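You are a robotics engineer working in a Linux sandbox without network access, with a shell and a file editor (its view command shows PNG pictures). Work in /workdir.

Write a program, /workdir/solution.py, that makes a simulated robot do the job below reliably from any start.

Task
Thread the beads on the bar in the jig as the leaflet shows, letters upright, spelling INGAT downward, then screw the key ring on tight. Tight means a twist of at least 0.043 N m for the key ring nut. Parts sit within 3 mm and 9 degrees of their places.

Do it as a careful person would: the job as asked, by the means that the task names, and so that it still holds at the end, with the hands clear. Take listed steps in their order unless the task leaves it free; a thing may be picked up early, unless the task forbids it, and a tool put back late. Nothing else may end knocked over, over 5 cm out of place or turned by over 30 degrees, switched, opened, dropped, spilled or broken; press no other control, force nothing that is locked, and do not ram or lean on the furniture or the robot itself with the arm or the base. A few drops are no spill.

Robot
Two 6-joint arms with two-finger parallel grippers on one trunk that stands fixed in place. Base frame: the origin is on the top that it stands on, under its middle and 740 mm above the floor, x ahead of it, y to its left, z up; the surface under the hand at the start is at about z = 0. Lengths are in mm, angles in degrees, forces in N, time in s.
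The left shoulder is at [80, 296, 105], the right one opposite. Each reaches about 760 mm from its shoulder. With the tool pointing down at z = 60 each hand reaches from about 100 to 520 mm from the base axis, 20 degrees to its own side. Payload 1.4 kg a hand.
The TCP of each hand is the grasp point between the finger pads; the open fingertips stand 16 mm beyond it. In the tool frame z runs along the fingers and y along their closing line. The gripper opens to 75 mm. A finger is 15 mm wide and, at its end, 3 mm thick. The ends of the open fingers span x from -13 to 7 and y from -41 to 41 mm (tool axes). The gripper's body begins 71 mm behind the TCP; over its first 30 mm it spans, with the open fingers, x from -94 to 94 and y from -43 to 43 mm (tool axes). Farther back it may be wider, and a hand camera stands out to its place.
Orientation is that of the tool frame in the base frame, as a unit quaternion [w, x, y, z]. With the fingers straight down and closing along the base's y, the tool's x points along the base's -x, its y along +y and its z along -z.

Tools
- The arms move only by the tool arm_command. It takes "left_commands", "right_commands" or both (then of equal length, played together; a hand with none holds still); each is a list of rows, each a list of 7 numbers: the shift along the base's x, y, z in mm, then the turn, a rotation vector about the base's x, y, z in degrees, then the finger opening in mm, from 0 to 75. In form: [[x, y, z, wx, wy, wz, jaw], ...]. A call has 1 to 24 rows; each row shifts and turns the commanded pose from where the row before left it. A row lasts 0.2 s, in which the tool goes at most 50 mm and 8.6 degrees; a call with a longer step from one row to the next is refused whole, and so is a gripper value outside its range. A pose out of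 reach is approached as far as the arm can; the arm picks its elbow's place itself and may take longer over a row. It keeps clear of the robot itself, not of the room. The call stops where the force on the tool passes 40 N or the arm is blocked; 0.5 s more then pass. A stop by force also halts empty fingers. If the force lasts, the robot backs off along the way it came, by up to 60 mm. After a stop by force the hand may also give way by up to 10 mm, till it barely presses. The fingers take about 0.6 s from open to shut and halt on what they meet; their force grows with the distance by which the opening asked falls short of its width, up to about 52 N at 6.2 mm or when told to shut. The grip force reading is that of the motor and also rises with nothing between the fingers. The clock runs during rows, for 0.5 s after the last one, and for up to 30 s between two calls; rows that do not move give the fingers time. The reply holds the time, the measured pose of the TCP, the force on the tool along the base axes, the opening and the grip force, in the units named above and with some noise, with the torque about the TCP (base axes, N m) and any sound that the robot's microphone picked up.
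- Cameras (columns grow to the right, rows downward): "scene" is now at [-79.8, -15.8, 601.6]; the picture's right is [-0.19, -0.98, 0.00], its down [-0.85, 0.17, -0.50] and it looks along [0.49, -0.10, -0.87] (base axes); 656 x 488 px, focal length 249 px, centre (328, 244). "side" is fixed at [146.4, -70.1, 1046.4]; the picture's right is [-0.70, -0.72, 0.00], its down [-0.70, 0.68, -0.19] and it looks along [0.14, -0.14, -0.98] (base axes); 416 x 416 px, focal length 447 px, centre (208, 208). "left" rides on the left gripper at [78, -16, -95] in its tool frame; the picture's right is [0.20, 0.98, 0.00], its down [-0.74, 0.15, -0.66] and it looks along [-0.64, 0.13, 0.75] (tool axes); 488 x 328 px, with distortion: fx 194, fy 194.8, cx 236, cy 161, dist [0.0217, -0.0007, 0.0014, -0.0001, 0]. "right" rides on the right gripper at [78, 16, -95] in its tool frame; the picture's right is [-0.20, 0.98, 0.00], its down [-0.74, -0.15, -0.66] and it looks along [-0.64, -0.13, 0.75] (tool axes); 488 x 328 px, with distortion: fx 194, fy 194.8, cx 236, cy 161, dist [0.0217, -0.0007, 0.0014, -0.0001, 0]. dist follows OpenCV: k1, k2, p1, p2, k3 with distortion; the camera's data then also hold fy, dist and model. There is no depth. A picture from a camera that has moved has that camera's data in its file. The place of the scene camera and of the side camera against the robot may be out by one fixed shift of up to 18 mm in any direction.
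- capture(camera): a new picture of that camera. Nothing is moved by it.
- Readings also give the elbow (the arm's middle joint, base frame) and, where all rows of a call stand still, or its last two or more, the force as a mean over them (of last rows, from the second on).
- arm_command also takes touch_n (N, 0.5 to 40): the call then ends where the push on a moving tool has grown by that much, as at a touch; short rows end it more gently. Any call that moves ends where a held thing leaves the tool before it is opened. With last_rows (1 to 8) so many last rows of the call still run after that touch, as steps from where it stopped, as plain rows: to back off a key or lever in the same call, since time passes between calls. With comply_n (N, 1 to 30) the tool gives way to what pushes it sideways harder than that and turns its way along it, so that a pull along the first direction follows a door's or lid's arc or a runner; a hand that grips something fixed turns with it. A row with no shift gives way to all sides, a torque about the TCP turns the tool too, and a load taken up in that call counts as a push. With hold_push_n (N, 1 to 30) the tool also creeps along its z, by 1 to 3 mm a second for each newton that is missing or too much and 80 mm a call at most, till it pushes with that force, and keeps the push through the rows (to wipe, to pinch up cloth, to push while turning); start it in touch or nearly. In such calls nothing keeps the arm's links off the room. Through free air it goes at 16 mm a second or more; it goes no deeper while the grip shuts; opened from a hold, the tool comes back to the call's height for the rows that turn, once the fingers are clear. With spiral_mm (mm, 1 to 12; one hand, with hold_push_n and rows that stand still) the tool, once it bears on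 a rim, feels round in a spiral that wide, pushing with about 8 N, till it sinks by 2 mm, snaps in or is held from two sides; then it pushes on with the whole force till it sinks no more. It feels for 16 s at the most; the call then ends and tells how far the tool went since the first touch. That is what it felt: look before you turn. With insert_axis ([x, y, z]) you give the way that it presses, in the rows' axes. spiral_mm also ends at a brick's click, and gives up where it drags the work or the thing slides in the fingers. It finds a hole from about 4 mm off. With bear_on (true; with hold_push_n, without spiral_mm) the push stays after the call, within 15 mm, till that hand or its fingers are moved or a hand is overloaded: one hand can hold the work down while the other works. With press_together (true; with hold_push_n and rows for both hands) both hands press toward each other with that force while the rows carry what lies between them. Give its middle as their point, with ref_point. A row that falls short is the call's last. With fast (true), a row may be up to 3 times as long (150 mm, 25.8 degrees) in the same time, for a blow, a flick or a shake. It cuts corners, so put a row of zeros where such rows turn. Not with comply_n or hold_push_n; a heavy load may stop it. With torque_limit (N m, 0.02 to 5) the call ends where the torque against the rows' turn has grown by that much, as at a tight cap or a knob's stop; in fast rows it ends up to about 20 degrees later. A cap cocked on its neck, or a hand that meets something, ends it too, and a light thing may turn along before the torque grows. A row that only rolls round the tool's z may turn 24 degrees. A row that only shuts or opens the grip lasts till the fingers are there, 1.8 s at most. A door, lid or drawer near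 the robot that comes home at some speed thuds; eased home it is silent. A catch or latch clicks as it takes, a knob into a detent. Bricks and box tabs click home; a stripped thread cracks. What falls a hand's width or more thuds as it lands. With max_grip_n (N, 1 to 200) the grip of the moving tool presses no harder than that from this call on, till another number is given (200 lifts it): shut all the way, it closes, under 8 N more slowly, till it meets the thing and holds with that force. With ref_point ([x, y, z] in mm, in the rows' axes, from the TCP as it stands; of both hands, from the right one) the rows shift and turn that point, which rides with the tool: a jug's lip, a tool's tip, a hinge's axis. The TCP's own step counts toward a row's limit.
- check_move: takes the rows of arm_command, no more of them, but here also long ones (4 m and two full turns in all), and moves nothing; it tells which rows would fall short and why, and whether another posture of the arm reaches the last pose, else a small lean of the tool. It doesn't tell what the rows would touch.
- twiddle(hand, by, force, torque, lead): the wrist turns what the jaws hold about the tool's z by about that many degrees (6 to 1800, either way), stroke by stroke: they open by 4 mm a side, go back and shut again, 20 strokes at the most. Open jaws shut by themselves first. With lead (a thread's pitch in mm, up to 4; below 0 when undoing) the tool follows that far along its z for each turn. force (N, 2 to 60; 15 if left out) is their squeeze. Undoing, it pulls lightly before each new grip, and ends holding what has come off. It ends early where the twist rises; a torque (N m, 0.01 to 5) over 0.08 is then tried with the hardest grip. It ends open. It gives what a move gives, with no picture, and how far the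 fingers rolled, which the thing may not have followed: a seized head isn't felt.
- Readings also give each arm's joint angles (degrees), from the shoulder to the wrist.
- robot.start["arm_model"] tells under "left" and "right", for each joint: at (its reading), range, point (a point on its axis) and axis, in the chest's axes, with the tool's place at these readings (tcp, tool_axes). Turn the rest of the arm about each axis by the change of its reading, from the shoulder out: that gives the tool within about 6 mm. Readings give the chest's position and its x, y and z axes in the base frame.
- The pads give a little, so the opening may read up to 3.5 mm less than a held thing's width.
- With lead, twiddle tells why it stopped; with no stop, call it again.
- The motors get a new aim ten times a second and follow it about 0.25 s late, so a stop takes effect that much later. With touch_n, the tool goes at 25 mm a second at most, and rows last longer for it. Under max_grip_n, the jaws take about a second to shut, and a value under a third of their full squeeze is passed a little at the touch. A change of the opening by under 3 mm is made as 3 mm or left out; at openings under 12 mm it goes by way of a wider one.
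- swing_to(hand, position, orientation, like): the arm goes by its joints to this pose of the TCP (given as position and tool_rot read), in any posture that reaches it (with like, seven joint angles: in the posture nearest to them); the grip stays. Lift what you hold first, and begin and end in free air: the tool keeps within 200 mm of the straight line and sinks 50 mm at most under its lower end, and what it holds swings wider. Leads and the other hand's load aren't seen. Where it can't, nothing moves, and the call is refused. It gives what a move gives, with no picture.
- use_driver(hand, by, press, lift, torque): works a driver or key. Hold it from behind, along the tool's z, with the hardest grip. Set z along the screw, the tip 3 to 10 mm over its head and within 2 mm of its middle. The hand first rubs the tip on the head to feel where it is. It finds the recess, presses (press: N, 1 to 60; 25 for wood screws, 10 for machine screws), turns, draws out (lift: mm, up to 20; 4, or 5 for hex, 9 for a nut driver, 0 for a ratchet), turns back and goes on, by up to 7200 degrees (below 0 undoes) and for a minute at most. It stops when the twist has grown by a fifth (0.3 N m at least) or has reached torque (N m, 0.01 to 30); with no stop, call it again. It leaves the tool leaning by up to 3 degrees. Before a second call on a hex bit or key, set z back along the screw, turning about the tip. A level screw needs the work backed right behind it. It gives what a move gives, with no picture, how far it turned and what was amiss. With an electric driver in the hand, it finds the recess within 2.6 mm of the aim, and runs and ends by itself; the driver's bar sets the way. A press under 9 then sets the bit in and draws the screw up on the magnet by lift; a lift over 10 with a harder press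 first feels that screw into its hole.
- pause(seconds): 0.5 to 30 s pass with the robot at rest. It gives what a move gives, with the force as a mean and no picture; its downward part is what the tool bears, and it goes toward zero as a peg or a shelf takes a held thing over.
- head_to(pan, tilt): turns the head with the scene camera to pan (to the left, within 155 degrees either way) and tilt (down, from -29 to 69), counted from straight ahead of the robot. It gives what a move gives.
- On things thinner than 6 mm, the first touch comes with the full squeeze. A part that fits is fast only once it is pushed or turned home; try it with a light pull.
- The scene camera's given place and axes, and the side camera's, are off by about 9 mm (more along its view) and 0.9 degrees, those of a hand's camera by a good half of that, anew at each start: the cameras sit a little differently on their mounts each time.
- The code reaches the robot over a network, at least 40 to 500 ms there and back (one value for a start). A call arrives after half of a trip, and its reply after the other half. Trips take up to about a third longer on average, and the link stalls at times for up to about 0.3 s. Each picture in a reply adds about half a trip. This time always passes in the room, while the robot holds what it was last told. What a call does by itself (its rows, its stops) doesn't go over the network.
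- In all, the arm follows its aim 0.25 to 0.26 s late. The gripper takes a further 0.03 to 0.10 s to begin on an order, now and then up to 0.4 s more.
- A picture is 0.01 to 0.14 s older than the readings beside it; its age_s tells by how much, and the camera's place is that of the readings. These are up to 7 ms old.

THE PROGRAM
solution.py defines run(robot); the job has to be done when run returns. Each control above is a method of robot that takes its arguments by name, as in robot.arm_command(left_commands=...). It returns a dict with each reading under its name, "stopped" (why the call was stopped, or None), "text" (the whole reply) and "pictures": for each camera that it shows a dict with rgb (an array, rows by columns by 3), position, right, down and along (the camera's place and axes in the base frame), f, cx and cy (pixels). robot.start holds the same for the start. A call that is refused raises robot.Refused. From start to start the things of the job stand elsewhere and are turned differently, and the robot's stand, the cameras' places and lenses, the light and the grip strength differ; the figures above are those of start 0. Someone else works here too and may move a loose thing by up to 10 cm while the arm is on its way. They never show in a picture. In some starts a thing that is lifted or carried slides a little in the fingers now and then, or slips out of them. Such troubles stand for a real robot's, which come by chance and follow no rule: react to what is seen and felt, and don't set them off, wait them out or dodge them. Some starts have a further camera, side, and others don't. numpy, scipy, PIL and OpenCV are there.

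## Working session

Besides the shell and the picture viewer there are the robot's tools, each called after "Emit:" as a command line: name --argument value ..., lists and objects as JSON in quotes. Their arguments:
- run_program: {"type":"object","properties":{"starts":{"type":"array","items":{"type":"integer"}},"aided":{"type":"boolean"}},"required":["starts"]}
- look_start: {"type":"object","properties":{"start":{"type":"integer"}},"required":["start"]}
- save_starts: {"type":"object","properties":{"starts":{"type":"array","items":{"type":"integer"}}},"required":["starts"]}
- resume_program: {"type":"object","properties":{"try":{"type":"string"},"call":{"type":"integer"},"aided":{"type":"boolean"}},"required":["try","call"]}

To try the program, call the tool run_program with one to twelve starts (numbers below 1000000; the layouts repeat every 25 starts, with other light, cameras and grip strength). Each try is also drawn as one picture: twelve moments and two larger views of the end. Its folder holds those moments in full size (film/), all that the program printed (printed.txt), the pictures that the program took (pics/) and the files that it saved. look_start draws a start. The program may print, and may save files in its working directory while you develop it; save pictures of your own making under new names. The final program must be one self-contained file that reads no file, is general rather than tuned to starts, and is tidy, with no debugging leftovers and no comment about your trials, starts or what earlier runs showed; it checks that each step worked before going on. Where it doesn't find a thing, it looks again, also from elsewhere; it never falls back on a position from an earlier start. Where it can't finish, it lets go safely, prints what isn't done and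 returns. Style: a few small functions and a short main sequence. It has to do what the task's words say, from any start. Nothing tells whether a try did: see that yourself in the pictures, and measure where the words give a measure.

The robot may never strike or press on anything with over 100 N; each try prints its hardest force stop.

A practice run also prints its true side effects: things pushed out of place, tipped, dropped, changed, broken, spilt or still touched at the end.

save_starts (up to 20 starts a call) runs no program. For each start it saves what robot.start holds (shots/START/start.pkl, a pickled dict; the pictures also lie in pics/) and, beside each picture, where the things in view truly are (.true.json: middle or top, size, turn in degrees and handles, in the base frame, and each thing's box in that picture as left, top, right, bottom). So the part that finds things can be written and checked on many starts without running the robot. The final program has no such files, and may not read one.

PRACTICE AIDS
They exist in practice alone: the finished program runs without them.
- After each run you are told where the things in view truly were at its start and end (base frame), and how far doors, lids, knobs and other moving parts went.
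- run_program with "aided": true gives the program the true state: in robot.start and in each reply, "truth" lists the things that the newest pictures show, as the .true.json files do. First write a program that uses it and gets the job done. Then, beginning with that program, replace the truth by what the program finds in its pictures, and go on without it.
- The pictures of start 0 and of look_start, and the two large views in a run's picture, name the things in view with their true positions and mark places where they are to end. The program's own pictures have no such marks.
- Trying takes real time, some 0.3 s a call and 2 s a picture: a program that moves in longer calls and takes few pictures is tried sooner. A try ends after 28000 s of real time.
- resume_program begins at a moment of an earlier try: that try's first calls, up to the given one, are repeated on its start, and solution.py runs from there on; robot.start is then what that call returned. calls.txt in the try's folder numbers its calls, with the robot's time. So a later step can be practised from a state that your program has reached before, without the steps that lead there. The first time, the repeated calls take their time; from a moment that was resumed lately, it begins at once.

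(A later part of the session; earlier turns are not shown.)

View /workdir/runs/031_start100/film.png

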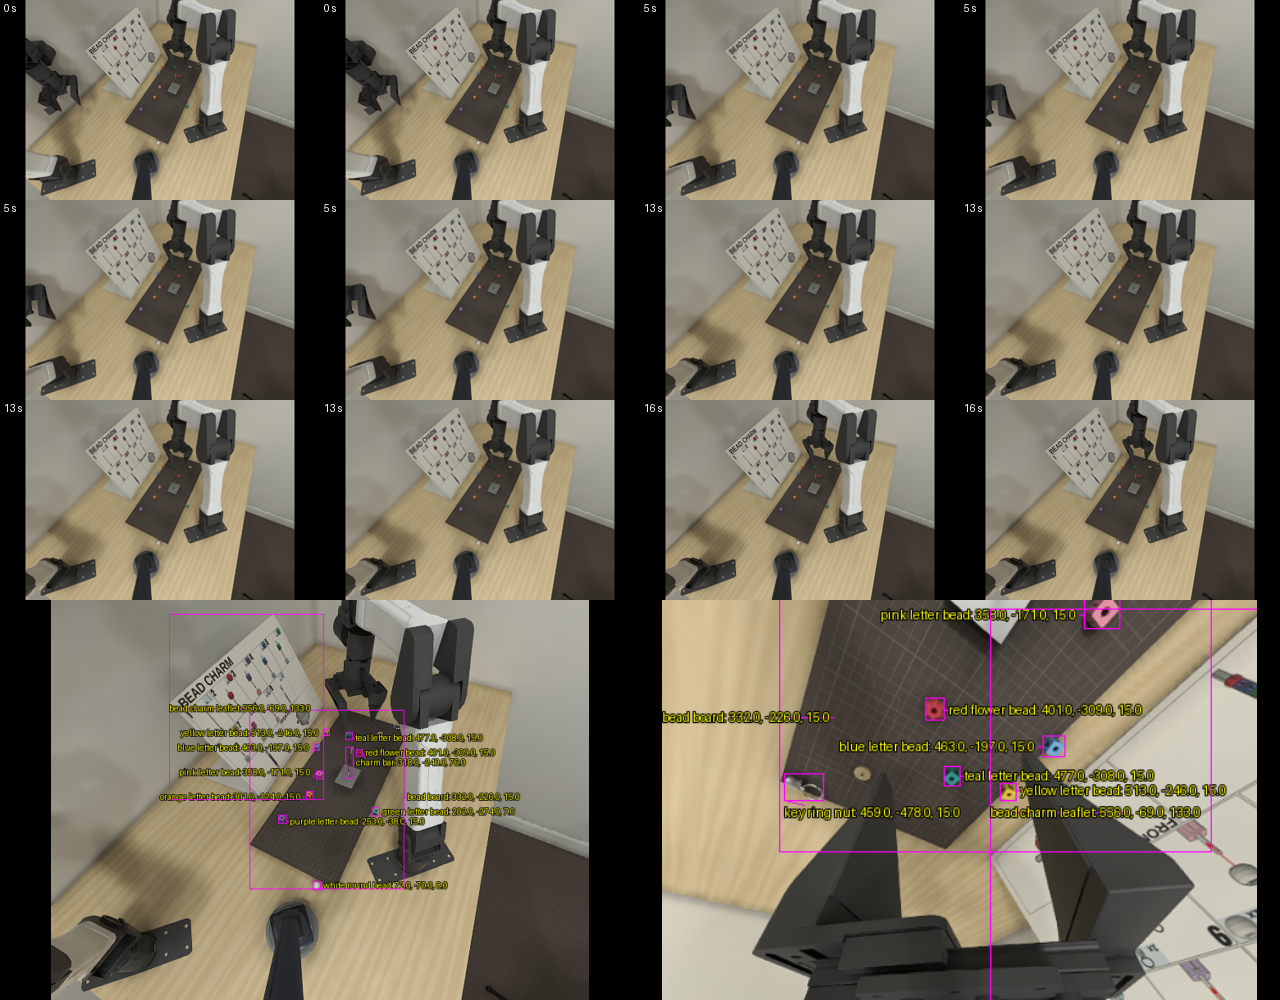

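```bash
cd /workdir && wc -l src/*.py && cat src/00_head.py src/10_kin.py src/20_view.py src/30_arm.py
```

```text
  123 src/00_head.py
   60 src/10_kin.py
  237 src/20_view.py
  191 src/30_arm.py
  109 src/50_parts.py
  116 src/55_sight.py
  137 src/60_bench.py
  106 src/65_find.py
  119 src/70_plan.py
  148 src/80_handle.py
   53 src/85_screw.py
   17 src/90_main.py
 1416 total
"""Threads the charm's beads on the bar in the jig and screws the key ring on.

The grid on the bead board gives each hand picture its true pose. From such pictures the
arms are calibrated, and all places are kept in the board's frame (mm; z = 0 on the table,
y toward the leaflet). A pose is a 4 x 4 matrix.
"""
import itertools
from collections import namedtuple
from contextlib import suppress

import cv2
import numpy as np
from numpy.linalg import inv, norm
from scipy.optimize import least_squares, minimize
from scipy.spatial.distance import cdist
from scipy.spatial.transform import Rotation

# From the bar's foot up, as on the leaflet: colour, shape and letter.
CHARM = [("red", "flower", ""), ("purple", "cube", "T"), ("blue", "cube", "A"), ("green", "cube", "G"),
         ("yellow", "cube", "N"), ("pink", "cube", "I"), ("white", "round", ""), ("steel", "nut", "")]
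SPARES = [("orange", "cube", "S"), ("teal", "cube", "E")]

X, Y, Z = np.eye(3)
BOARD_HALF, BOARD_TOP = np.array([280.0, 115.0]), 8.0
JIG_HALF, JIG_TOP = np.array([35.0, 25.0]), 30.0
BAR, BAR_TOP = np.array([0.0, -20.0]), 142.0
FOOT_TOP, BEAD, KEY_RING_TOP = 35.0, 14.0, 178.0
CUSHION, WALL = np.array([220.0, -45.0]), 385.0
LEAFLET_HALF, LEAFLET_DEPTH, LEAFLET_BACK, LEAFLET_HEIGHT = 210.0, 135.0, 193.0, 265.0


class Trouble(Exception):
    """A step did not work out."""


# ---------------------------------------------------------------- geometry

def pose(rot=np.eye(3), at=(0, 0, 0)):
    rot, at = np.asarray(rot, float), np.asarray(at, float)
    out = np.zeros(np.broadcast_shapes(rot.shape[:-2], at.shape[:-1]) + (4, 4))
    out[..., :3, :3], out[..., :3, 3], out[..., 3, 3] = rot, at, 1
    return out


def turn(vector):
    """The rotation matrices of rotation vectors in degrees."""
    vector = np.asarray(vector, float)
    rots = Rotation.from_rotvec(np.radians(vector.reshape(-1, 3))).as_matrix()
    return rots.reshape(vector.shape + (3,))


def spin(axis, degrees):
    return turn(np.multiply.outer(degrees, axis))


def turn_of(frames):
    """The rotation vectors of poses or rotation matrices, in degrees."""
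    rots = Rotation.from_matrix(frames[..., :3, :3].reshape(-1, 3, 3))
    return rots.as_rotvec(degrees=True).reshape(frames.shape[:-2] + (3,))


def shifted(frames, by):
    return pose(frames[..., :3, :3], frames[..., :3, 3] + by)


def change(old, new):
    """Shift and turn from one pose to another, as in a row of arm_command."""
    return np.concatenate([(new - old)[..., :3, 3], turn_of(new @ inv(old))], -1)


def moved(frames, by):
    """Poses after such a change."""
    return pose(turn(by[..., 3:]) @ frames[..., :3, :3], frames[..., :3, 3] + by[..., :3])


def apply(frames, points):
    at = frames[..., :3, 3] if np.ndim(points) == 1 else frames[..., None, :3, 3]
    return np.asarray(points, float) @ frames[..., :3, :3].swapaxes(-1, -2) + at


def span(low, high, step):
    return np.linspace(low, high, int(np.ceil(abs(high - low) / step)) + 1)


def lattice(*axes):
    return np.stack(np.meshgrid(*axes, indexing="ij"), -1).reshape(-1, len(axes)).astype(float)


def circle(radius, height, count=24):
    return spin(Z, np.arange(count) * 360 / count) @ [radius, 0, height]


def outline(half, step):
    """Points along a level rectangle's sides, and their outward normals."""
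    points, normals = [], []
    for axis, sign in itertools.product((0, 1), (1, -1)):
        normal, along = sign * np.eye(3)[axis], np.eye(3)[1 - axis]
        for s in span(3 - half[1 - axis], half[1 - axis] - 3, step):
            points.append(normal * half[axis] + along * s)
            normals.append(normal)
    return np.array(points), np.array(normals)


def block(half, top):
    """The corners of a box that stands on the table."""
    return lattice([-1, 1], [-1, 1], [0, 1]) * [*half, top]


def box_gap(points, middle, half):
    beyond = abs(points - middle) - half
    return norm(np.maximum(beyond, 0), axis=-1) + np.minimum(beyond.max(-1), 0)


def pole_gap(points, place, radius, top):
    aside, above = norm(points[..., :2] - place, axis=-1) - radius, points[..., 2] - top
    return np.hypot(np.maximum(aside, 0), np.maximum(above, 0)) + np.minimum(np.maximum(aside, above), 0)


def ground(places):
    inside = np.minimum(BOARD_HALF[0] - abs(places[..., 0]), BOARD_HALF[1] - abs(places[..., 1]))
    return BOARD_TOP * np.clip(inside - 0.5, 0, 1)


# ---------------------------------------------------------------- kinematics

UPPER_ARM, FOREARM, CROOK, WRIST_DROP = 264.0, 252.24, 13.76, 74.0
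SHOULDER, WRIST = np.array([20.0, 0, 105]), np.array([-44.0, 0, -166.25])
DOWN = np.diag([-1.0, 1, -1])
LOW_STOP = np.array([-125.0, -45, 2, -88, -88, -118])
HIGH_STOP = np.array([125.0, 118, 175, 88, 88, 118])


def skeleton(q):
    """Shoulder, elbow, forearm's end and wrist in the frame of the arm's foot."""
    lean = np.radians(np.cumsum(q[..., 1:4], -1) - [0, CROOK, 0])
    links = np.stack([np.sin(lean), 0 * lean, np.cos(lean)], -1) * [[UPPER_ARM], [FOREARM], [WRIST_DROP]]
    points = SHOULDER + np.cumsum(np.concatenate([0 * links[..., :1, :], links], -2), -2)
    return points @ spin(Z, -q[..., 0])


def tool_of(q):
    """The tool's pose in the frame of the arm's foot."""
    rot = (spin(Z, q[..., 0]) @ spin(Y, q[..., 1:4].sum(-1) - 180) @ spin(X, -q[..., 4])
           @ spin(Z, -q[..., 5]) @ DOWN)
    return pose(rot, skeleton(q)[..., 3, :] - rot @ WRIST)


def joints_of(tool):
    """The joint angles for poses of the tool; far beyond the stops if out of reach."""
    wrist = apply(tool, WRIST)
    pan = np.arctan2(wrist[..., 1], wrist[..., 0])
    rot = spin(Z, -np.degrees(pan)) @ tool[..., :3, :3] @ DOWN
    pitch = np.arctan2(rot[..., 0, 2], rot[..., 2, 2])
    out = norm(wrist[..., :2], axis=-1) - SHOULDER[0] + WRIST_DROP * np.sin(pitch)
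    up = wrist[..., 2] - SHOULDER[2] + WRIST_DROP * np.cos(pitch)
    cosine = (out ** 2 + up ** 2 - UPPER_ARM ** 2 - FOREARM ** 2) / (2 * UPPER_ARM * FOREARM)
    bend = np.arccos(np.clip(cosine, -1, 1))
    lift = np.arctan2(out, up) - np.arctan2(FOREARM * np.sin(bend), UPPER_ARM + FOREARM * np.cos(bend))
    q = np.degrees(np.stack([pan, lift, bend, pitch - lift - bend + np.pi,
                             np.arcsin(np.clip(rot[..., 1, 2], -1, 1)),
                             np.arctan2(-rot[..., 1, 0], rot[..., 1, 1])], -1))
    return q + [0, 0, CROOK, -CROOK, 0, 0] - 999.0 * (cosine[..., None] > 0.98)


def leeway(q):
    """Degrees to the nearest stop, beyond what friction takes."""
    return np.minimum(q - LOW_STOP, HIGH_STOP - q).min(-1) - 1.5


def loads(q):
    """How much the arm's weight bears on each joint, roughly from -1 to 1."""
    lean = np.radians(np.cumsum(q[..., 1:4], -1))
    sine, sideways, none = np.sin(lean), np.radians(q[..., 4]), 0 * q[..., 0]
    hand = sine[..., 2] * (1 + np.cos(sideways)) / 2
    return np.stack([none, (sine[..., 0] + sine[..., 1]) / 2, sine[..., 1] + 0.3 * hand - 1, hand,
                     -np.sin(sideways) * np.cos(lean[..., 2]), none], -1)


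def friction(q):
    """By how many degrees each joint trails its aim."""
    return np.array([0.52, 0.2 + 1.7 * abs(loads(q)[1]), 0.95, 0.85, 0.95, 0.78])


# ---------------------------------------------------------------- pictures

class View:
    """A picture without distortion, and the pose of its camera."""

    def __init__(self, picture):
        self.lens = np.array([[picture["f"], 0, picture["cx"]],
                              [0, picture.get("fy", picture["f"]), picture["cy"]], [0, 0, 1.0]])
        rgb = picture["rgb"].astype(np.float32)
        if picture.get("dist") is not None:
            maps = cv2.initUndistortRectifyMap(self.lens, np.array(picture["dist"], float), None,
                                               self.lens, rgb.shape[1::-1], cv2.CV_32F)
            rgb = cv2.remap(rgb, *maps, cv2.INTER_CUBIC, borderMode=cv2.BORDER_REPLICATE)
        self.rgb = np.clip(rgb, 0, 255)
        self.grey = np.log(self.rgb.mean(2) + 8)
        self.hidden = np.zeros(self.grey.shape, bool)
        axes = np.array([picture["right"], picture["down"], picture["along"]]).T
        self.pose = pose(Rotation.from_matrix(axes).as_matrix(), picture["position"])

    def pixels(self, points):
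        seen = (np.asarray(points, float) - self.pose[:3, 3]) @ self.pose[:3, :3] @ self.lens.T
        return np.where(seen[..., 2:] > 5, seen[..., :2] / np.maximum(seen[..., 2:], 5), -9e3)

    def rays(self, pixels):
        """Directions in the camera's own axes."""
        pixels = np.asarray(pixels, float)
        return np.concatenate([pixels, np.ones_like(pixels[..., :1])], -1) @ inv(self.lens).T

    def on_level(self, pixels, height):
        way = self.rays(pixels) @ self.pose[:3, :3].T
        return self.pose[:3, 3] + way * (height - self.pose[2, 3]) / np.minimum(way[..., 2:], -1e-3)

    def hide(self, corners):
        self.hidden = self.hidden | self.covered(corners)

    def covered(self, corners):
        """The pixels that a convex body covers, as far as it lies before the camera."""
        local = apply(inv(self.pose), corners)
        front, back = local[local[:, 2] > 10], local[local[:, 2] <= 10]
        share = (front[:, None, 2:] - 10) / (front[:, None, 2:] - back[:, 2:])
        local = np.vstack([front, (front[:, None] + share * (back - front[:, None])).reshape(-1, 3)])
        mask = np.zeros(self.grey.shape, np.uint8)
        if len(local):
            hull = cv2.convexHull(np.round(self.pixels(apply(self.pose, local)) * 8).astype(np.int32))
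            cv2.fillConvexPoly(mask, hull, 1, shift=3)
        return mask > 0

    def sample(self, image, points):
        """The values of an image at points in space; NaN outside of the picture."""
        where = self.pixels(points).astype(np.float32)
        flat = np.resize(where.reshape(-1, 2), (-(-where.size // 2000), 1000, 2))
        values = cv2.remap(image, flat, None, cv2.INTER_LINEAR, borderValue=(np.nan,) * 4)
        return values.reshape(-1, *image.shape[2:])[:where.size // 2].reshape(
            where.shape[:-1] + image.shape[2:])


def board_match(view, frames):
    """How well the edges of board and jig show, for each of some poses of the board."""
    image = np.where(view.hidden, np.nan, view.grey)

    def grey(points):
        return view.sample(image, apply(frames, points))

    edge, out = outline(BOARD_HALF, 5)
    around = np.fmax(grey(edge + 4 * out + BOARD_TOP * Z), grey(edge + 4 * out))
    score = np.nansum(np.clip(around - grey(edge - 4 * out + BOARD_TOP * Z), 0, 0.6), 1)
    edge, out = outline(JIG_HALF, 2.5)
    edge = edge + [*BAR, JIG_TOP]
    return score + np.nansum(np.clip(grey(edge - 4 * out) - grey(edge + 4 * out), 0, 0.6), 1)


def find_board(view):
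    """The board's pose in the frame of the scene view, and how well it shows there."""
    step = 5.0
    xs, ys = span(-200, 900, step), span(-800, 800, step)
    top = view.sample(view.grey, lattice(xs, ys, [BOARD_TOP]).reshape(len(xs), len(ys), 3))
    middle = np.nanmean(np.nanpercentile(top, [15, 85]))
    bright = np.nan_to_num(np.clip((top - middle) / 0.3, -1, 1))
    cells = lattice(*[span(-340, 340, step)] * 2, [0])
    best = (-np.inf,)
    for yaw in range(0, 180, 3):
        gap = (np.abs(cells @ turn(Z * yaw))[:, :2] - BOARD_HALF).max(1)
        kernel = 1.0 * ((gap > 0) & (gap < 25)) - 0.4 * (gap < 0)
        match = cv2.filter2D(bright, -1, kernel.reshape(137, 137), borderType=cv2.BORDER_CONSTANT)
        i, j = np.unravel_index(match.argmax(), match.shape)
        best = max(best, (match[i, j], xs[i], ys[j], yaw))
    _, x, y, yaw = best
    yaw += 180 * (turn(Z * yaw)[:2, 1] @ [x, y] < 0)
    found = np.array([x, y, 0, yaw])
    for reach in (12, 6, 3, 1.5):
        tries = found + lattice(*[np.linspace(-reach, reach, 5)] * 3, np.linspace(-1, 1, 5) * reach / 5)
        score = board_match(view, pose(spin(Z, tries[:, 3]), tries[:, :3]))
        found = tries[np.argsort(score)[-5:]].mean(0)
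    return pose(turn(Z * found[3]), found[:3]), score.max()


def find_leaflet(view):
    """The pose of the middle of the leaflet's front edge; the view is in the board's frame."""
    blue = np.log(view.rgb[..., 2] + 8) - np.log(view.rgb[..., 0] + 8)
    up = np.array([0, LEAFLET_DEPTH, LEAFLET_HEIGHT])
    way = up / norm(up)
    foot = np.outer(span(-200, 200, 8), X)
    side = np.outer(span(0.05, 0.95, 0.03), up)
    edge = np.vstack([foot, foot + up, side + LEAFLET_HALF * X, side - LEAFLET_HALF * X])
    out = np.repeat([-way, way, X, -X], [len(foot), len(foot), len(side), len(side)], 0)

    def match(tries):
        rots = spin(Z, -tries[:, 2])
        inner, outer = ((edge + s * out) @ rots + (tries * [1, 1, 0])[:, None] for s in (-4, 4))
        paper = view.sample(blue, inner) - view.sample(blue, outer)
        light = view.sample(view.grey, inner) - view.sample(view.grey, outer)
        return np.nansum(np.clip(paper, 0, 0.2) + np.clip(light, 0, 0.15), 1)

    tries = lattice(span(-200, 200, 8), span(125, 260, 5), span(-15, 15, 1.5))
    found = tries[np.concatenate([match(part) for part in np.array_split(tries, 20)]).argmax()]
    tries = found + lattice(span(-8, 8, 2), span(-5, 5, 1), span(-1.5, 1.5, 0.5))
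    x, y, yaw = tries[np.argsort(match(tries))[-10:]].mean(0)
    return pose(turn(Z * yaw), (x, y, 0))


def grid_points(view):
    """Points on thin bright lines: their pixels, the lines' normals, strength and ground."""
    smooth = cv2.GaussianBlur(view.grey, (0, 0), 1.1)
    gx, gy, xx, yy, xy = (cv2.Sobel(smooth, -1, a, b, scale=(a + b) / 8)
                          for a, b in ((1, 0), (0, 1), (2, 0), (0, 2), (1, 1)))
    spread = np.hypot((xx - yy) / 2, xy)
    strength = spread - (xx + yy) / 2
    angle = np.arctan2(-2 * xy, yy - xx) / 2
    normal = np.dstack([np.cos(angle), np.sin(angle)])
    offset = (gx * normal[..., 0] + gy * normal[..., 1]) / np.maximum(strength, 1e-6)
    ground = cv2.medianBlur(view.grey, 5)
    flat = cv2.morphologyEx(ground, cv2.MORPH_GRADIENT, np.ones((7, 7), np.uint8)) < 0.35
    good = flat & (abs(offset) < 0.55) & (strength > 0.005) & (spread > 0.3 * strength)
    good[:3] = good[view.hidden] = good[:, :3] = good[:, -3:] = False
    pixels = np.argwhere(good)[:, ::-1] + offset[good, None] * normal[good]
    return pixels, normal[good], strength[good], ground[good]


class GridFit:
    """Fits a view's pose to the board's 10 mm grid, from one patch outward."""
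    ORIGIN = np.array([0.0, 5.0, BOARD_TOP])

    def __init__(self, view):
        pixels, normal, strength, ground = grid_points(view)
        self.start = shifted(view.pose, -self.ORIGIN)
        rays, places = view.rays(pixels), view.on_level(pixels, BOARD_TOP)
        across = np.c_[normal, -(normal * rays[:, :2]).sum(1)] @ view.pose[:3, :3].T
        slant = np.arctan2(abs(across[:, 1]), abs(across[:, 0])) - np.pi / 4
        depth = (places - view.pose[:3, 3]) @ view.pose[:3, 2]
        good = ((abs(places[:, :2]) < BOARD_HALF + 12).all(1) & (abs(slant) > 0.35)
                & (depth ** 2 < 3 * view.lens[0, 0] * self.start[2, 3]))
        if good.sum() < 200:
            raise Trouble("no grid in view")
        good &= ground < np.percentile(ground[good], 30) + 0.5
        good &= strength >= np.sort(strength[good])[-3000:][0]
        self.rays, self.places = rays[good], (places[good] - self.ORIGIN)[:, :2]
        self.axis = (slant[good] > 0).astype(int)
        self.weight = np.minimum(strength[good] / np.percentile(strength[good], 75), 1) ** 2

    def step(self, camera, weight, scale, lines=None):
        way, index = self.rays @ camera[:3, :3].T, (np.arange(len(self.axis)), self.axis)
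        reach = -way * camera[2, 3] / way[:, 2:]
        place = (reach + camera[:3, 3])[index]
        self.miss = (place + 5) % 10 - 5 if lines is None else place - lines
        slope = np.eye(3)[self.axis]
        slope[:, 2] = -way[index] / way[:, 2]
        jac = np.c_[slope, np.radians(np.cross(reach, slope))]
        weighted = jac.T * weight / (1 + (self.miss / scale) ** 2) ** 2
        self.firmness = weighted @ jac + np.diag([0.001] * 3 + [0.03] * 3)
        return moved(camera, -np.linalg.solve(self.firmness, weighted @ self.miss))

    def grow(self, seed):
        far = norm(self.places - seed, axis=1)
        lines, weight = np.zeros(len(far)), self.weight * (far < 30)
        for axis in (0, 1):
            some = (self.axis == axis) & (far < 30)
            waves = lattice(*[np.linspace(-0.024, 0.024, 17)] * 2) + np.eye(2)[axis] / 10
            phases = waves @ (self.places[some] - seed).T
            sums = np.exp(2j * np.pi * phases) @ self.weight[some]
            count = phases[abs(sums).argmax()] - np.angle(sums[abs(sums).argmax()]) / 2 / np.pi
            lines[some] = 10 * (np.round(count) + np.round(seed[axis] / 10))
            weight[some] *= abs(count - np.round(count)) < 0.2
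        camera = self.start
        for scale in (100, 100, 2):
            camera = self.step(camera, weight, scale, lines)
        for radius, scale in itertools.product((35, 45, 60, 80, 110, 150, 220, 600, 600), (1.5, 0.8)):
            camera = self.step(camera, self.weight * (far < radius), scale)
        hits = np.bincount(self.axis, self.weight * np.cos(self.miss * np.pi / 5), 2)
        return camera, (hits / (np.bincount(self.axis, self.weight, 2) + 10)).min()

    def solve(self, doubt):
        """The camera's pose, but for whole cells of the grid. The less expected, the better it has to fit."""
        seeds = self.places[::max(1, len(self.places) // 60)]
        near = norm(self.places - seeds[:, None], axis=2) < 30
        rich = np.minimum(near @ (self.weight * self.axis), near @ (self.weight * (1 - self.axis)))
        for _ in range(4):
            seed = seeds[rich.argmax()]
            rich[norm(seeds - seed, axis=1) < 30] = -1
            camera, score = self.grow(seed)
            if score > 0.7 + min(0.2 * norm(change(self.start, camera)[3:]) / doubt, 0.17):
                cells = np.round((camera - self.start)[:2, 3] / 10)
                return shifted(camera, self.ORIGIN - [*cells * 10, 0])
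        raise Trouble("the grid does not fit")


def fix_on_grid(view, doubt):
    """Sets the view's true pose, which lies about doubt mm from the present one.

    Gives the matrix that weighs an error of this pose, as a shift and a turn.
    """
    fit = GridFit(view)
    guess, view.pose = view.pose, fit.solve(doubt)
    shifts = 10 * lattice(*[span(-1, 1, 1 / (1 + doubt // 4))] * 2, [0]) * (1 + doubt // 4)
    score = board_match(view, pose(at=-shifts))
    score -= (norm(shifts + (view.pose - guess)[:3, 3] * [1, 1, 0], axis=1) / doubt) ** 2 / 2
    view.pose = shifted(view.pose, shifts[score.argmax()])
    miss = change(guess, view.pose)
    if score.max() - np.sort(score)[-2] < 3 or max(abs(miss[2]), 2 * norm(miss[3:])) > 4 * doubt:
        view.pose = guess
        raise Trouble("the grid leaves the camera's place in doubt")
    return np.linalg.cholesky(inv(inv(fit.firmness) + np.diag([0.4] * 3 + [0.13] * 3) ** 2)).T


def find_fingertips(brightest):
    """The pixels of the open fingers' two tips, in the brightest of many grey pictures."""
    smooth = cv2.resize(brightest, None, fx=4, fy=4, interpolation=cv2.INTER_CUBIC)
    tips = []
    for left, right in ((150, 236), (236, 330)):
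        patch = np.exp(smooth[400:800, 4 * left:4 * right])
        dark, bright = np.percentile(patch[-80:], 10), np.percentile(patch[:200], 20)
        labels = cv2.connectedComponents((patch < (dark + bright) / 2).astype(np.uint8))[1]
        rows, columns = np.nonzero(labels == np.bincount(labels[-1])[1:].argmax() + 1)
        end = rows < rows.min() + 8
        tips.append((np.array([columns[end].mean() + 4 * left, rows[end].mean() + 400]) - 1.5) / 4)
    return np.array(tips)


# ---------------------------------------------------------------- arms

ARM_FOOT = np.array([38.0, 102, 68])
FINGERTIPS = np.array([[5.7, -39.05, 16], [5.7, 39.05, 16]])
FINGER = np.array([[-6, 0, 17], [7, 0, 17], [7, 4, 17], [-6, 4, 17],
                   [-60, 0, -62], [14, 0, -62], [14, 34, -62], [-60, 34, -62.0]])
RAIL = lattice([-60, 16], [-75, 75], [-60, -85])
MIRROR = np.array([[1, 1, 1, 1], [1, -1, 1, 1]])
FINGER_BALLS = np.array([[3.5, 1, 12.5, 3.5], [-3, 1, 12.5, 3.5], [2, 2, 2, 6], [-10, 2, 2, 6],
                         [1, 4, -13, 9], [-16, 4, -13, 9], [-1, 7, -33, 13], [-27, 7, -33, 13],
                         [-2, 17, -60, 18], [-30, 17, -58, 21], [-56, 16, -62, 18], [-80, 16, -68, 16]])
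HAND_BALLS = np.array([[-24, 25, -82, 23], [-24, -25, -82, 23], [-66, 25, -86, 25], [-66, -25, -86, 25],
                       [-44, 0, -118, 33], [-44, 0, -166, 40], [0, 6, -116, 12], [25, 9, -115, 12],
                       [50, 12, -114, 12], [85, 16, -108, 21.0]])
LINK_SHARES = np.vstack([np.linspace(*np.eye(4)[i:i + 2], 6)[1:] for i in (0, 1)] + [[0, 0, 0.5, 0.5]])
USUAL_ERRORS = np.array([[0, 0, 0, 0, 0, 0], [0, 0, 0, 0, 0, 0], [0, 0.6, -0.6, 0.9, -0.6, 0], [0] * 6])
ROW_UNITS = np.repeat([0.1, 0.01], 3)
ERROR_SIZES = np.array([[20, 20, 10, 1, 1, 1], [0.5, 1, 1, 4, 1, 2], [0.5] * 6, [4, 4, 10, 0.5, 0.5, 0.5]])


class Arm:
    """One arm: its calibration, its camera, and moves that make up for the joints' friction."""

    def __init__(self, robot, side, board):
        self.robot, self.side = robot, side
        self.foot = pose(at=(60, 300 if side == "left" else -300, 0))
        self.stand = inv(board) @ self.foot
        self.command = None
        self.read(robot.start)
        self.jaw, self.extra = 75.0, np.zeros((2, 6))
        self.eye = View(robot.start["pictures"][side])
        self.mount = inv(self.foot @ tool_of(self.q)) @ self.eye.pose
        self.errors, self.rest, self.fixes = USUAL_ERRORS, np.zeros(6), []
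        self.brightest, self.tips, self.balance = self.eye.grey, None, 0
        self.load, self.held = None, None

    def read(self, reply):
        rot = Rotation.from_quat(np.roll(reply[self.side + "_tool_rot"], -1)).as_matrix()
        tool = inv(self.foot) @ pose(rot, reply[self.side + "_position"])
        self.q, self.opening = joints_of(tool), reply[self.side + "_opening"]
        self.stopped = reply.get("stopped") or "out of reach" in reply.get("text", "") and "out of reach"
        if self.stopped or self.command is None:
            self.command = tool

    def model(self, q, errors):
        """The true poses of the tool, and the camera's in the tool's frame."""
        stand, offset, sag, mount = errors
        return (moved(self.stand, stand) @ tool_of(q + offset + sag * loads(q)),
                self.mount @ moved(np.eye(4), mount))

    def tool(self, q=None):
        return moved(self.model(self.q if q is None else q, self.errors)[0], self.rest)

    def camera(self, tools):
        return tools @ self.mount @ moved(np.eye(4), self.errors[3])

    def joints(self, tools):
        stand, offset, sag, _ = self.errors
        q = joints_of(inv(moved(self.stand, stand)) @ moved(tools, -self.rest))
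        return q - offset - sag * loads(q - offset)

    def heading(self, places):
        """The direction from the arm's foot to places, in degrees."""
        way = np.asarray(places)[..., :2] - self.stand[:2, 3]
        return np.degrees(np.arctan2(way[..., 1], way[..., 0]))

    def margin(self):
        """The room to keep around the arm, which is less once it is calibrated."""
        return 18 if len(self.fixes) > 2 else 45

    def calibrate(self):
        """Fits the errors of stand, joints and camera mount to the fixed pictures."""
        q, cameras, weights = map(np.array, zip(*self.fixes[:15], *self.fixes[15:][-45:]))

        def misses(flat):
            tools, mount = self.model(q, flat.reshape(4, 6))
            tips = []
            if self.tips is not None:
                self.eye.pose = mount
                tips = (self.eye.pixels(FINGERTIPS) - self.tips).ravel()
            return np.r_[(weights @ change(tools @ mount, cameras)[..., None]).ravel(),
                         np.repeat(tips, 8), (flat - USUAL_ERRORS.ravel()) / ERROR_SIZES.ravel()]

        self.errors = least_squares(misses, self.errors.ravel(), loss="soft_l1", f_scale=2,
                                    x_scale=ERROR_SIZES.ravel(), ftol=1e-3).x.reshape(4, 6)

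    def look(self):
        """A picture by the hand's camera, in its true pose if the grid shows."""
        view = View(self.robot.capture(camera=self.side)["pictures"][self.side])
        view.pose = self.camera(np.eye(4))
        view.hide(RAIL)
        for sign in (1, -1):
            view.hide((FINGER + Y * self.opening / 2) * [1, sign, 1])
        if self.opening > 74:
            self.brightest = np.maximum(self.brightest, view.grey)
        view.pose = self.camera(self.tool())
        try:
            weight = fix_on_grid(view, max(2.0, 15 / (1 + len(self.fixes))))
        except Trouble:
            view.fixed = False
            return view
        if len(self.fixes) < 15 or abs(self.q - self.fixes[-1][0]).max() > 8:
            self.fixes.append((self.q, view.pose, weight))
            self.calibrate()
        tool, mount = self.model(self.q, self.errors)
        self.rest, view.fixed = change(tool, view.pose @ inv(mount)), True
        return view

    def play(self, aims, step=30.0, **options):
        """Commands the tool through joint angles, by so many mm a row; tells whether it got through."""
        rows, last = [], joints_of(self.command)
        for aim in np.clip(aims, LOW_STOP + 0.5, HIGH_STOP - 0.5):
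            rough = np.diff(tool_of(np.linspace(last, aim, 9))[:, :3, 3], axis=0)
            count = max(norm(rough, axis=1).max() * 8 / step, abs(aim - last).sum() / 8.4)
            for frame in tool_of(np.linspace(last, aim, int(count) + 2)[1:]):
                row = np.round(change(self.command, frame) / ROW_UNITS) * ROW_UNITS
                self.command = moved(self.command, row)
                rows.append(row.tolist() + [self.jaw])
            last = aim
        for first in range(0, len(rows), 24):
            self.read(self.robot.arm_command(**{self.side + "_commands": rows[first:first + 24]}, **options))
            if self.stopped:
                return False
        return True

    def send(self, path, step=30.0, **options):
        """Goes through joint angles. The aims lead by what friction takes, and relax at the end."""
        aims, here, ways = [], self.q, np.zeros(6)
        for q in path:
            ways, here = np.where(abs(q - here) > 0.02, np.sign(q - here), ways), q
            aims.append(q + ways * (friction(q) + np.where(ways > 0, *self.extra)))
        if not self.play(aims + [aims[-1]] * 3 + [here], step, **options):
            return False
        short = np.clip(ways * (here - self.q), -0.5, 0.5)
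        self.extra = np.clip(self.extra + 0.7 * short * [ways > 0, ways < 0], -0.5, 0.7)
        return True

    def settle(self, target, allowed, frame=np.eye(4), tries=12):
        """Brings a frame that rides on the tool to a pose; gives the miss as a multiple of the allowed.

        Every joint that moves lands a little at random, so each try moves as few as will do.
        """
        for _ in range(tries):
            here = self.tool() @ frame
            miss = change(here, target) / allowed
            if norm(miss) < 1:
                break
            effect = change(here, self.tool(self.q + np.eye(6)) @ frame) / allowed
            choices = lattice(*[[0, 1]] * 6)[1:]
            effects = choices[..., None] * effect
            steps = np.linalg.solve(effects @ effects.swapaxes(1, 2) + 0.02 * np.eye(6),
                                    (effects @ miss)[..., None])[..., 0]
            scatter = 0.09 * norm(effect, axis=1)
            cost = norm(steps @ effect - miss, axis=1) ** 2 + choices @ scatter ** 2
            if not self.send([self.q + steps[cost.argmin()]], step=12):
                break
        return norm(change(self.tool() @ frame, target) / allowed)

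    def glide(self, target, speed=8.0, **options):
        """Takes the tool in a straight line to a pose, by so many mm a row."""
        here = self.tool()
        way = change(here, target)
        count = int(max(norm(way[:3]) / speed, norm(way[3:]) / 6)) + 1
        path = self.joints(moved(here, np.outer(np.arange(1, count + 1) / count, way)))
        if leeway(path).min() < -12:
            raise Trouble("out of the %s arm's reach" % self.side)
        return self.send(path, **options)

    def grip(self, jaw, force=15.0):
        """Sets the fingers' opening; gives the one that they reach."""
        self.jaw = float(jaw)
        self.read(self.robot.arm_command(**{self.side + "_commands": [[0.0] * 6 + [self.jaw]] * 2},
                                         max_grip_n=force))
        return self.opening

    def holds(self):
        return self.jaw == 0 and self.opening > 8

    def base(self):
        """The pose of the robot's base frame."""
        return moved(self.stand, self.errors[0]) @ inv(self.foot)

    def balls(self, q, jaw):
        """Centres and radii of balls that cover the arm; the first four cover the fingertips."""
        fingers = np.repeat(FINGER_BALLS + [0, jaw / 2, 0, 0], 2, 0) * np.tile(MIRROR, (len(FINGER_BALLS), 1))
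        hand = np.vstack([fingers, HAND_BALLS * MIRROR[int(self.side == "left")]])
        bones = apply(moved(self.stand, self.errors[0]), LINK_SHARES @ skeleton(q))
        return (np.concatenate([apply(self.tool(q), hand[:, :3]), bones], -2),
                np.r_[hand[:, 3], [45.0] * len(LINK_SHARES)])
```

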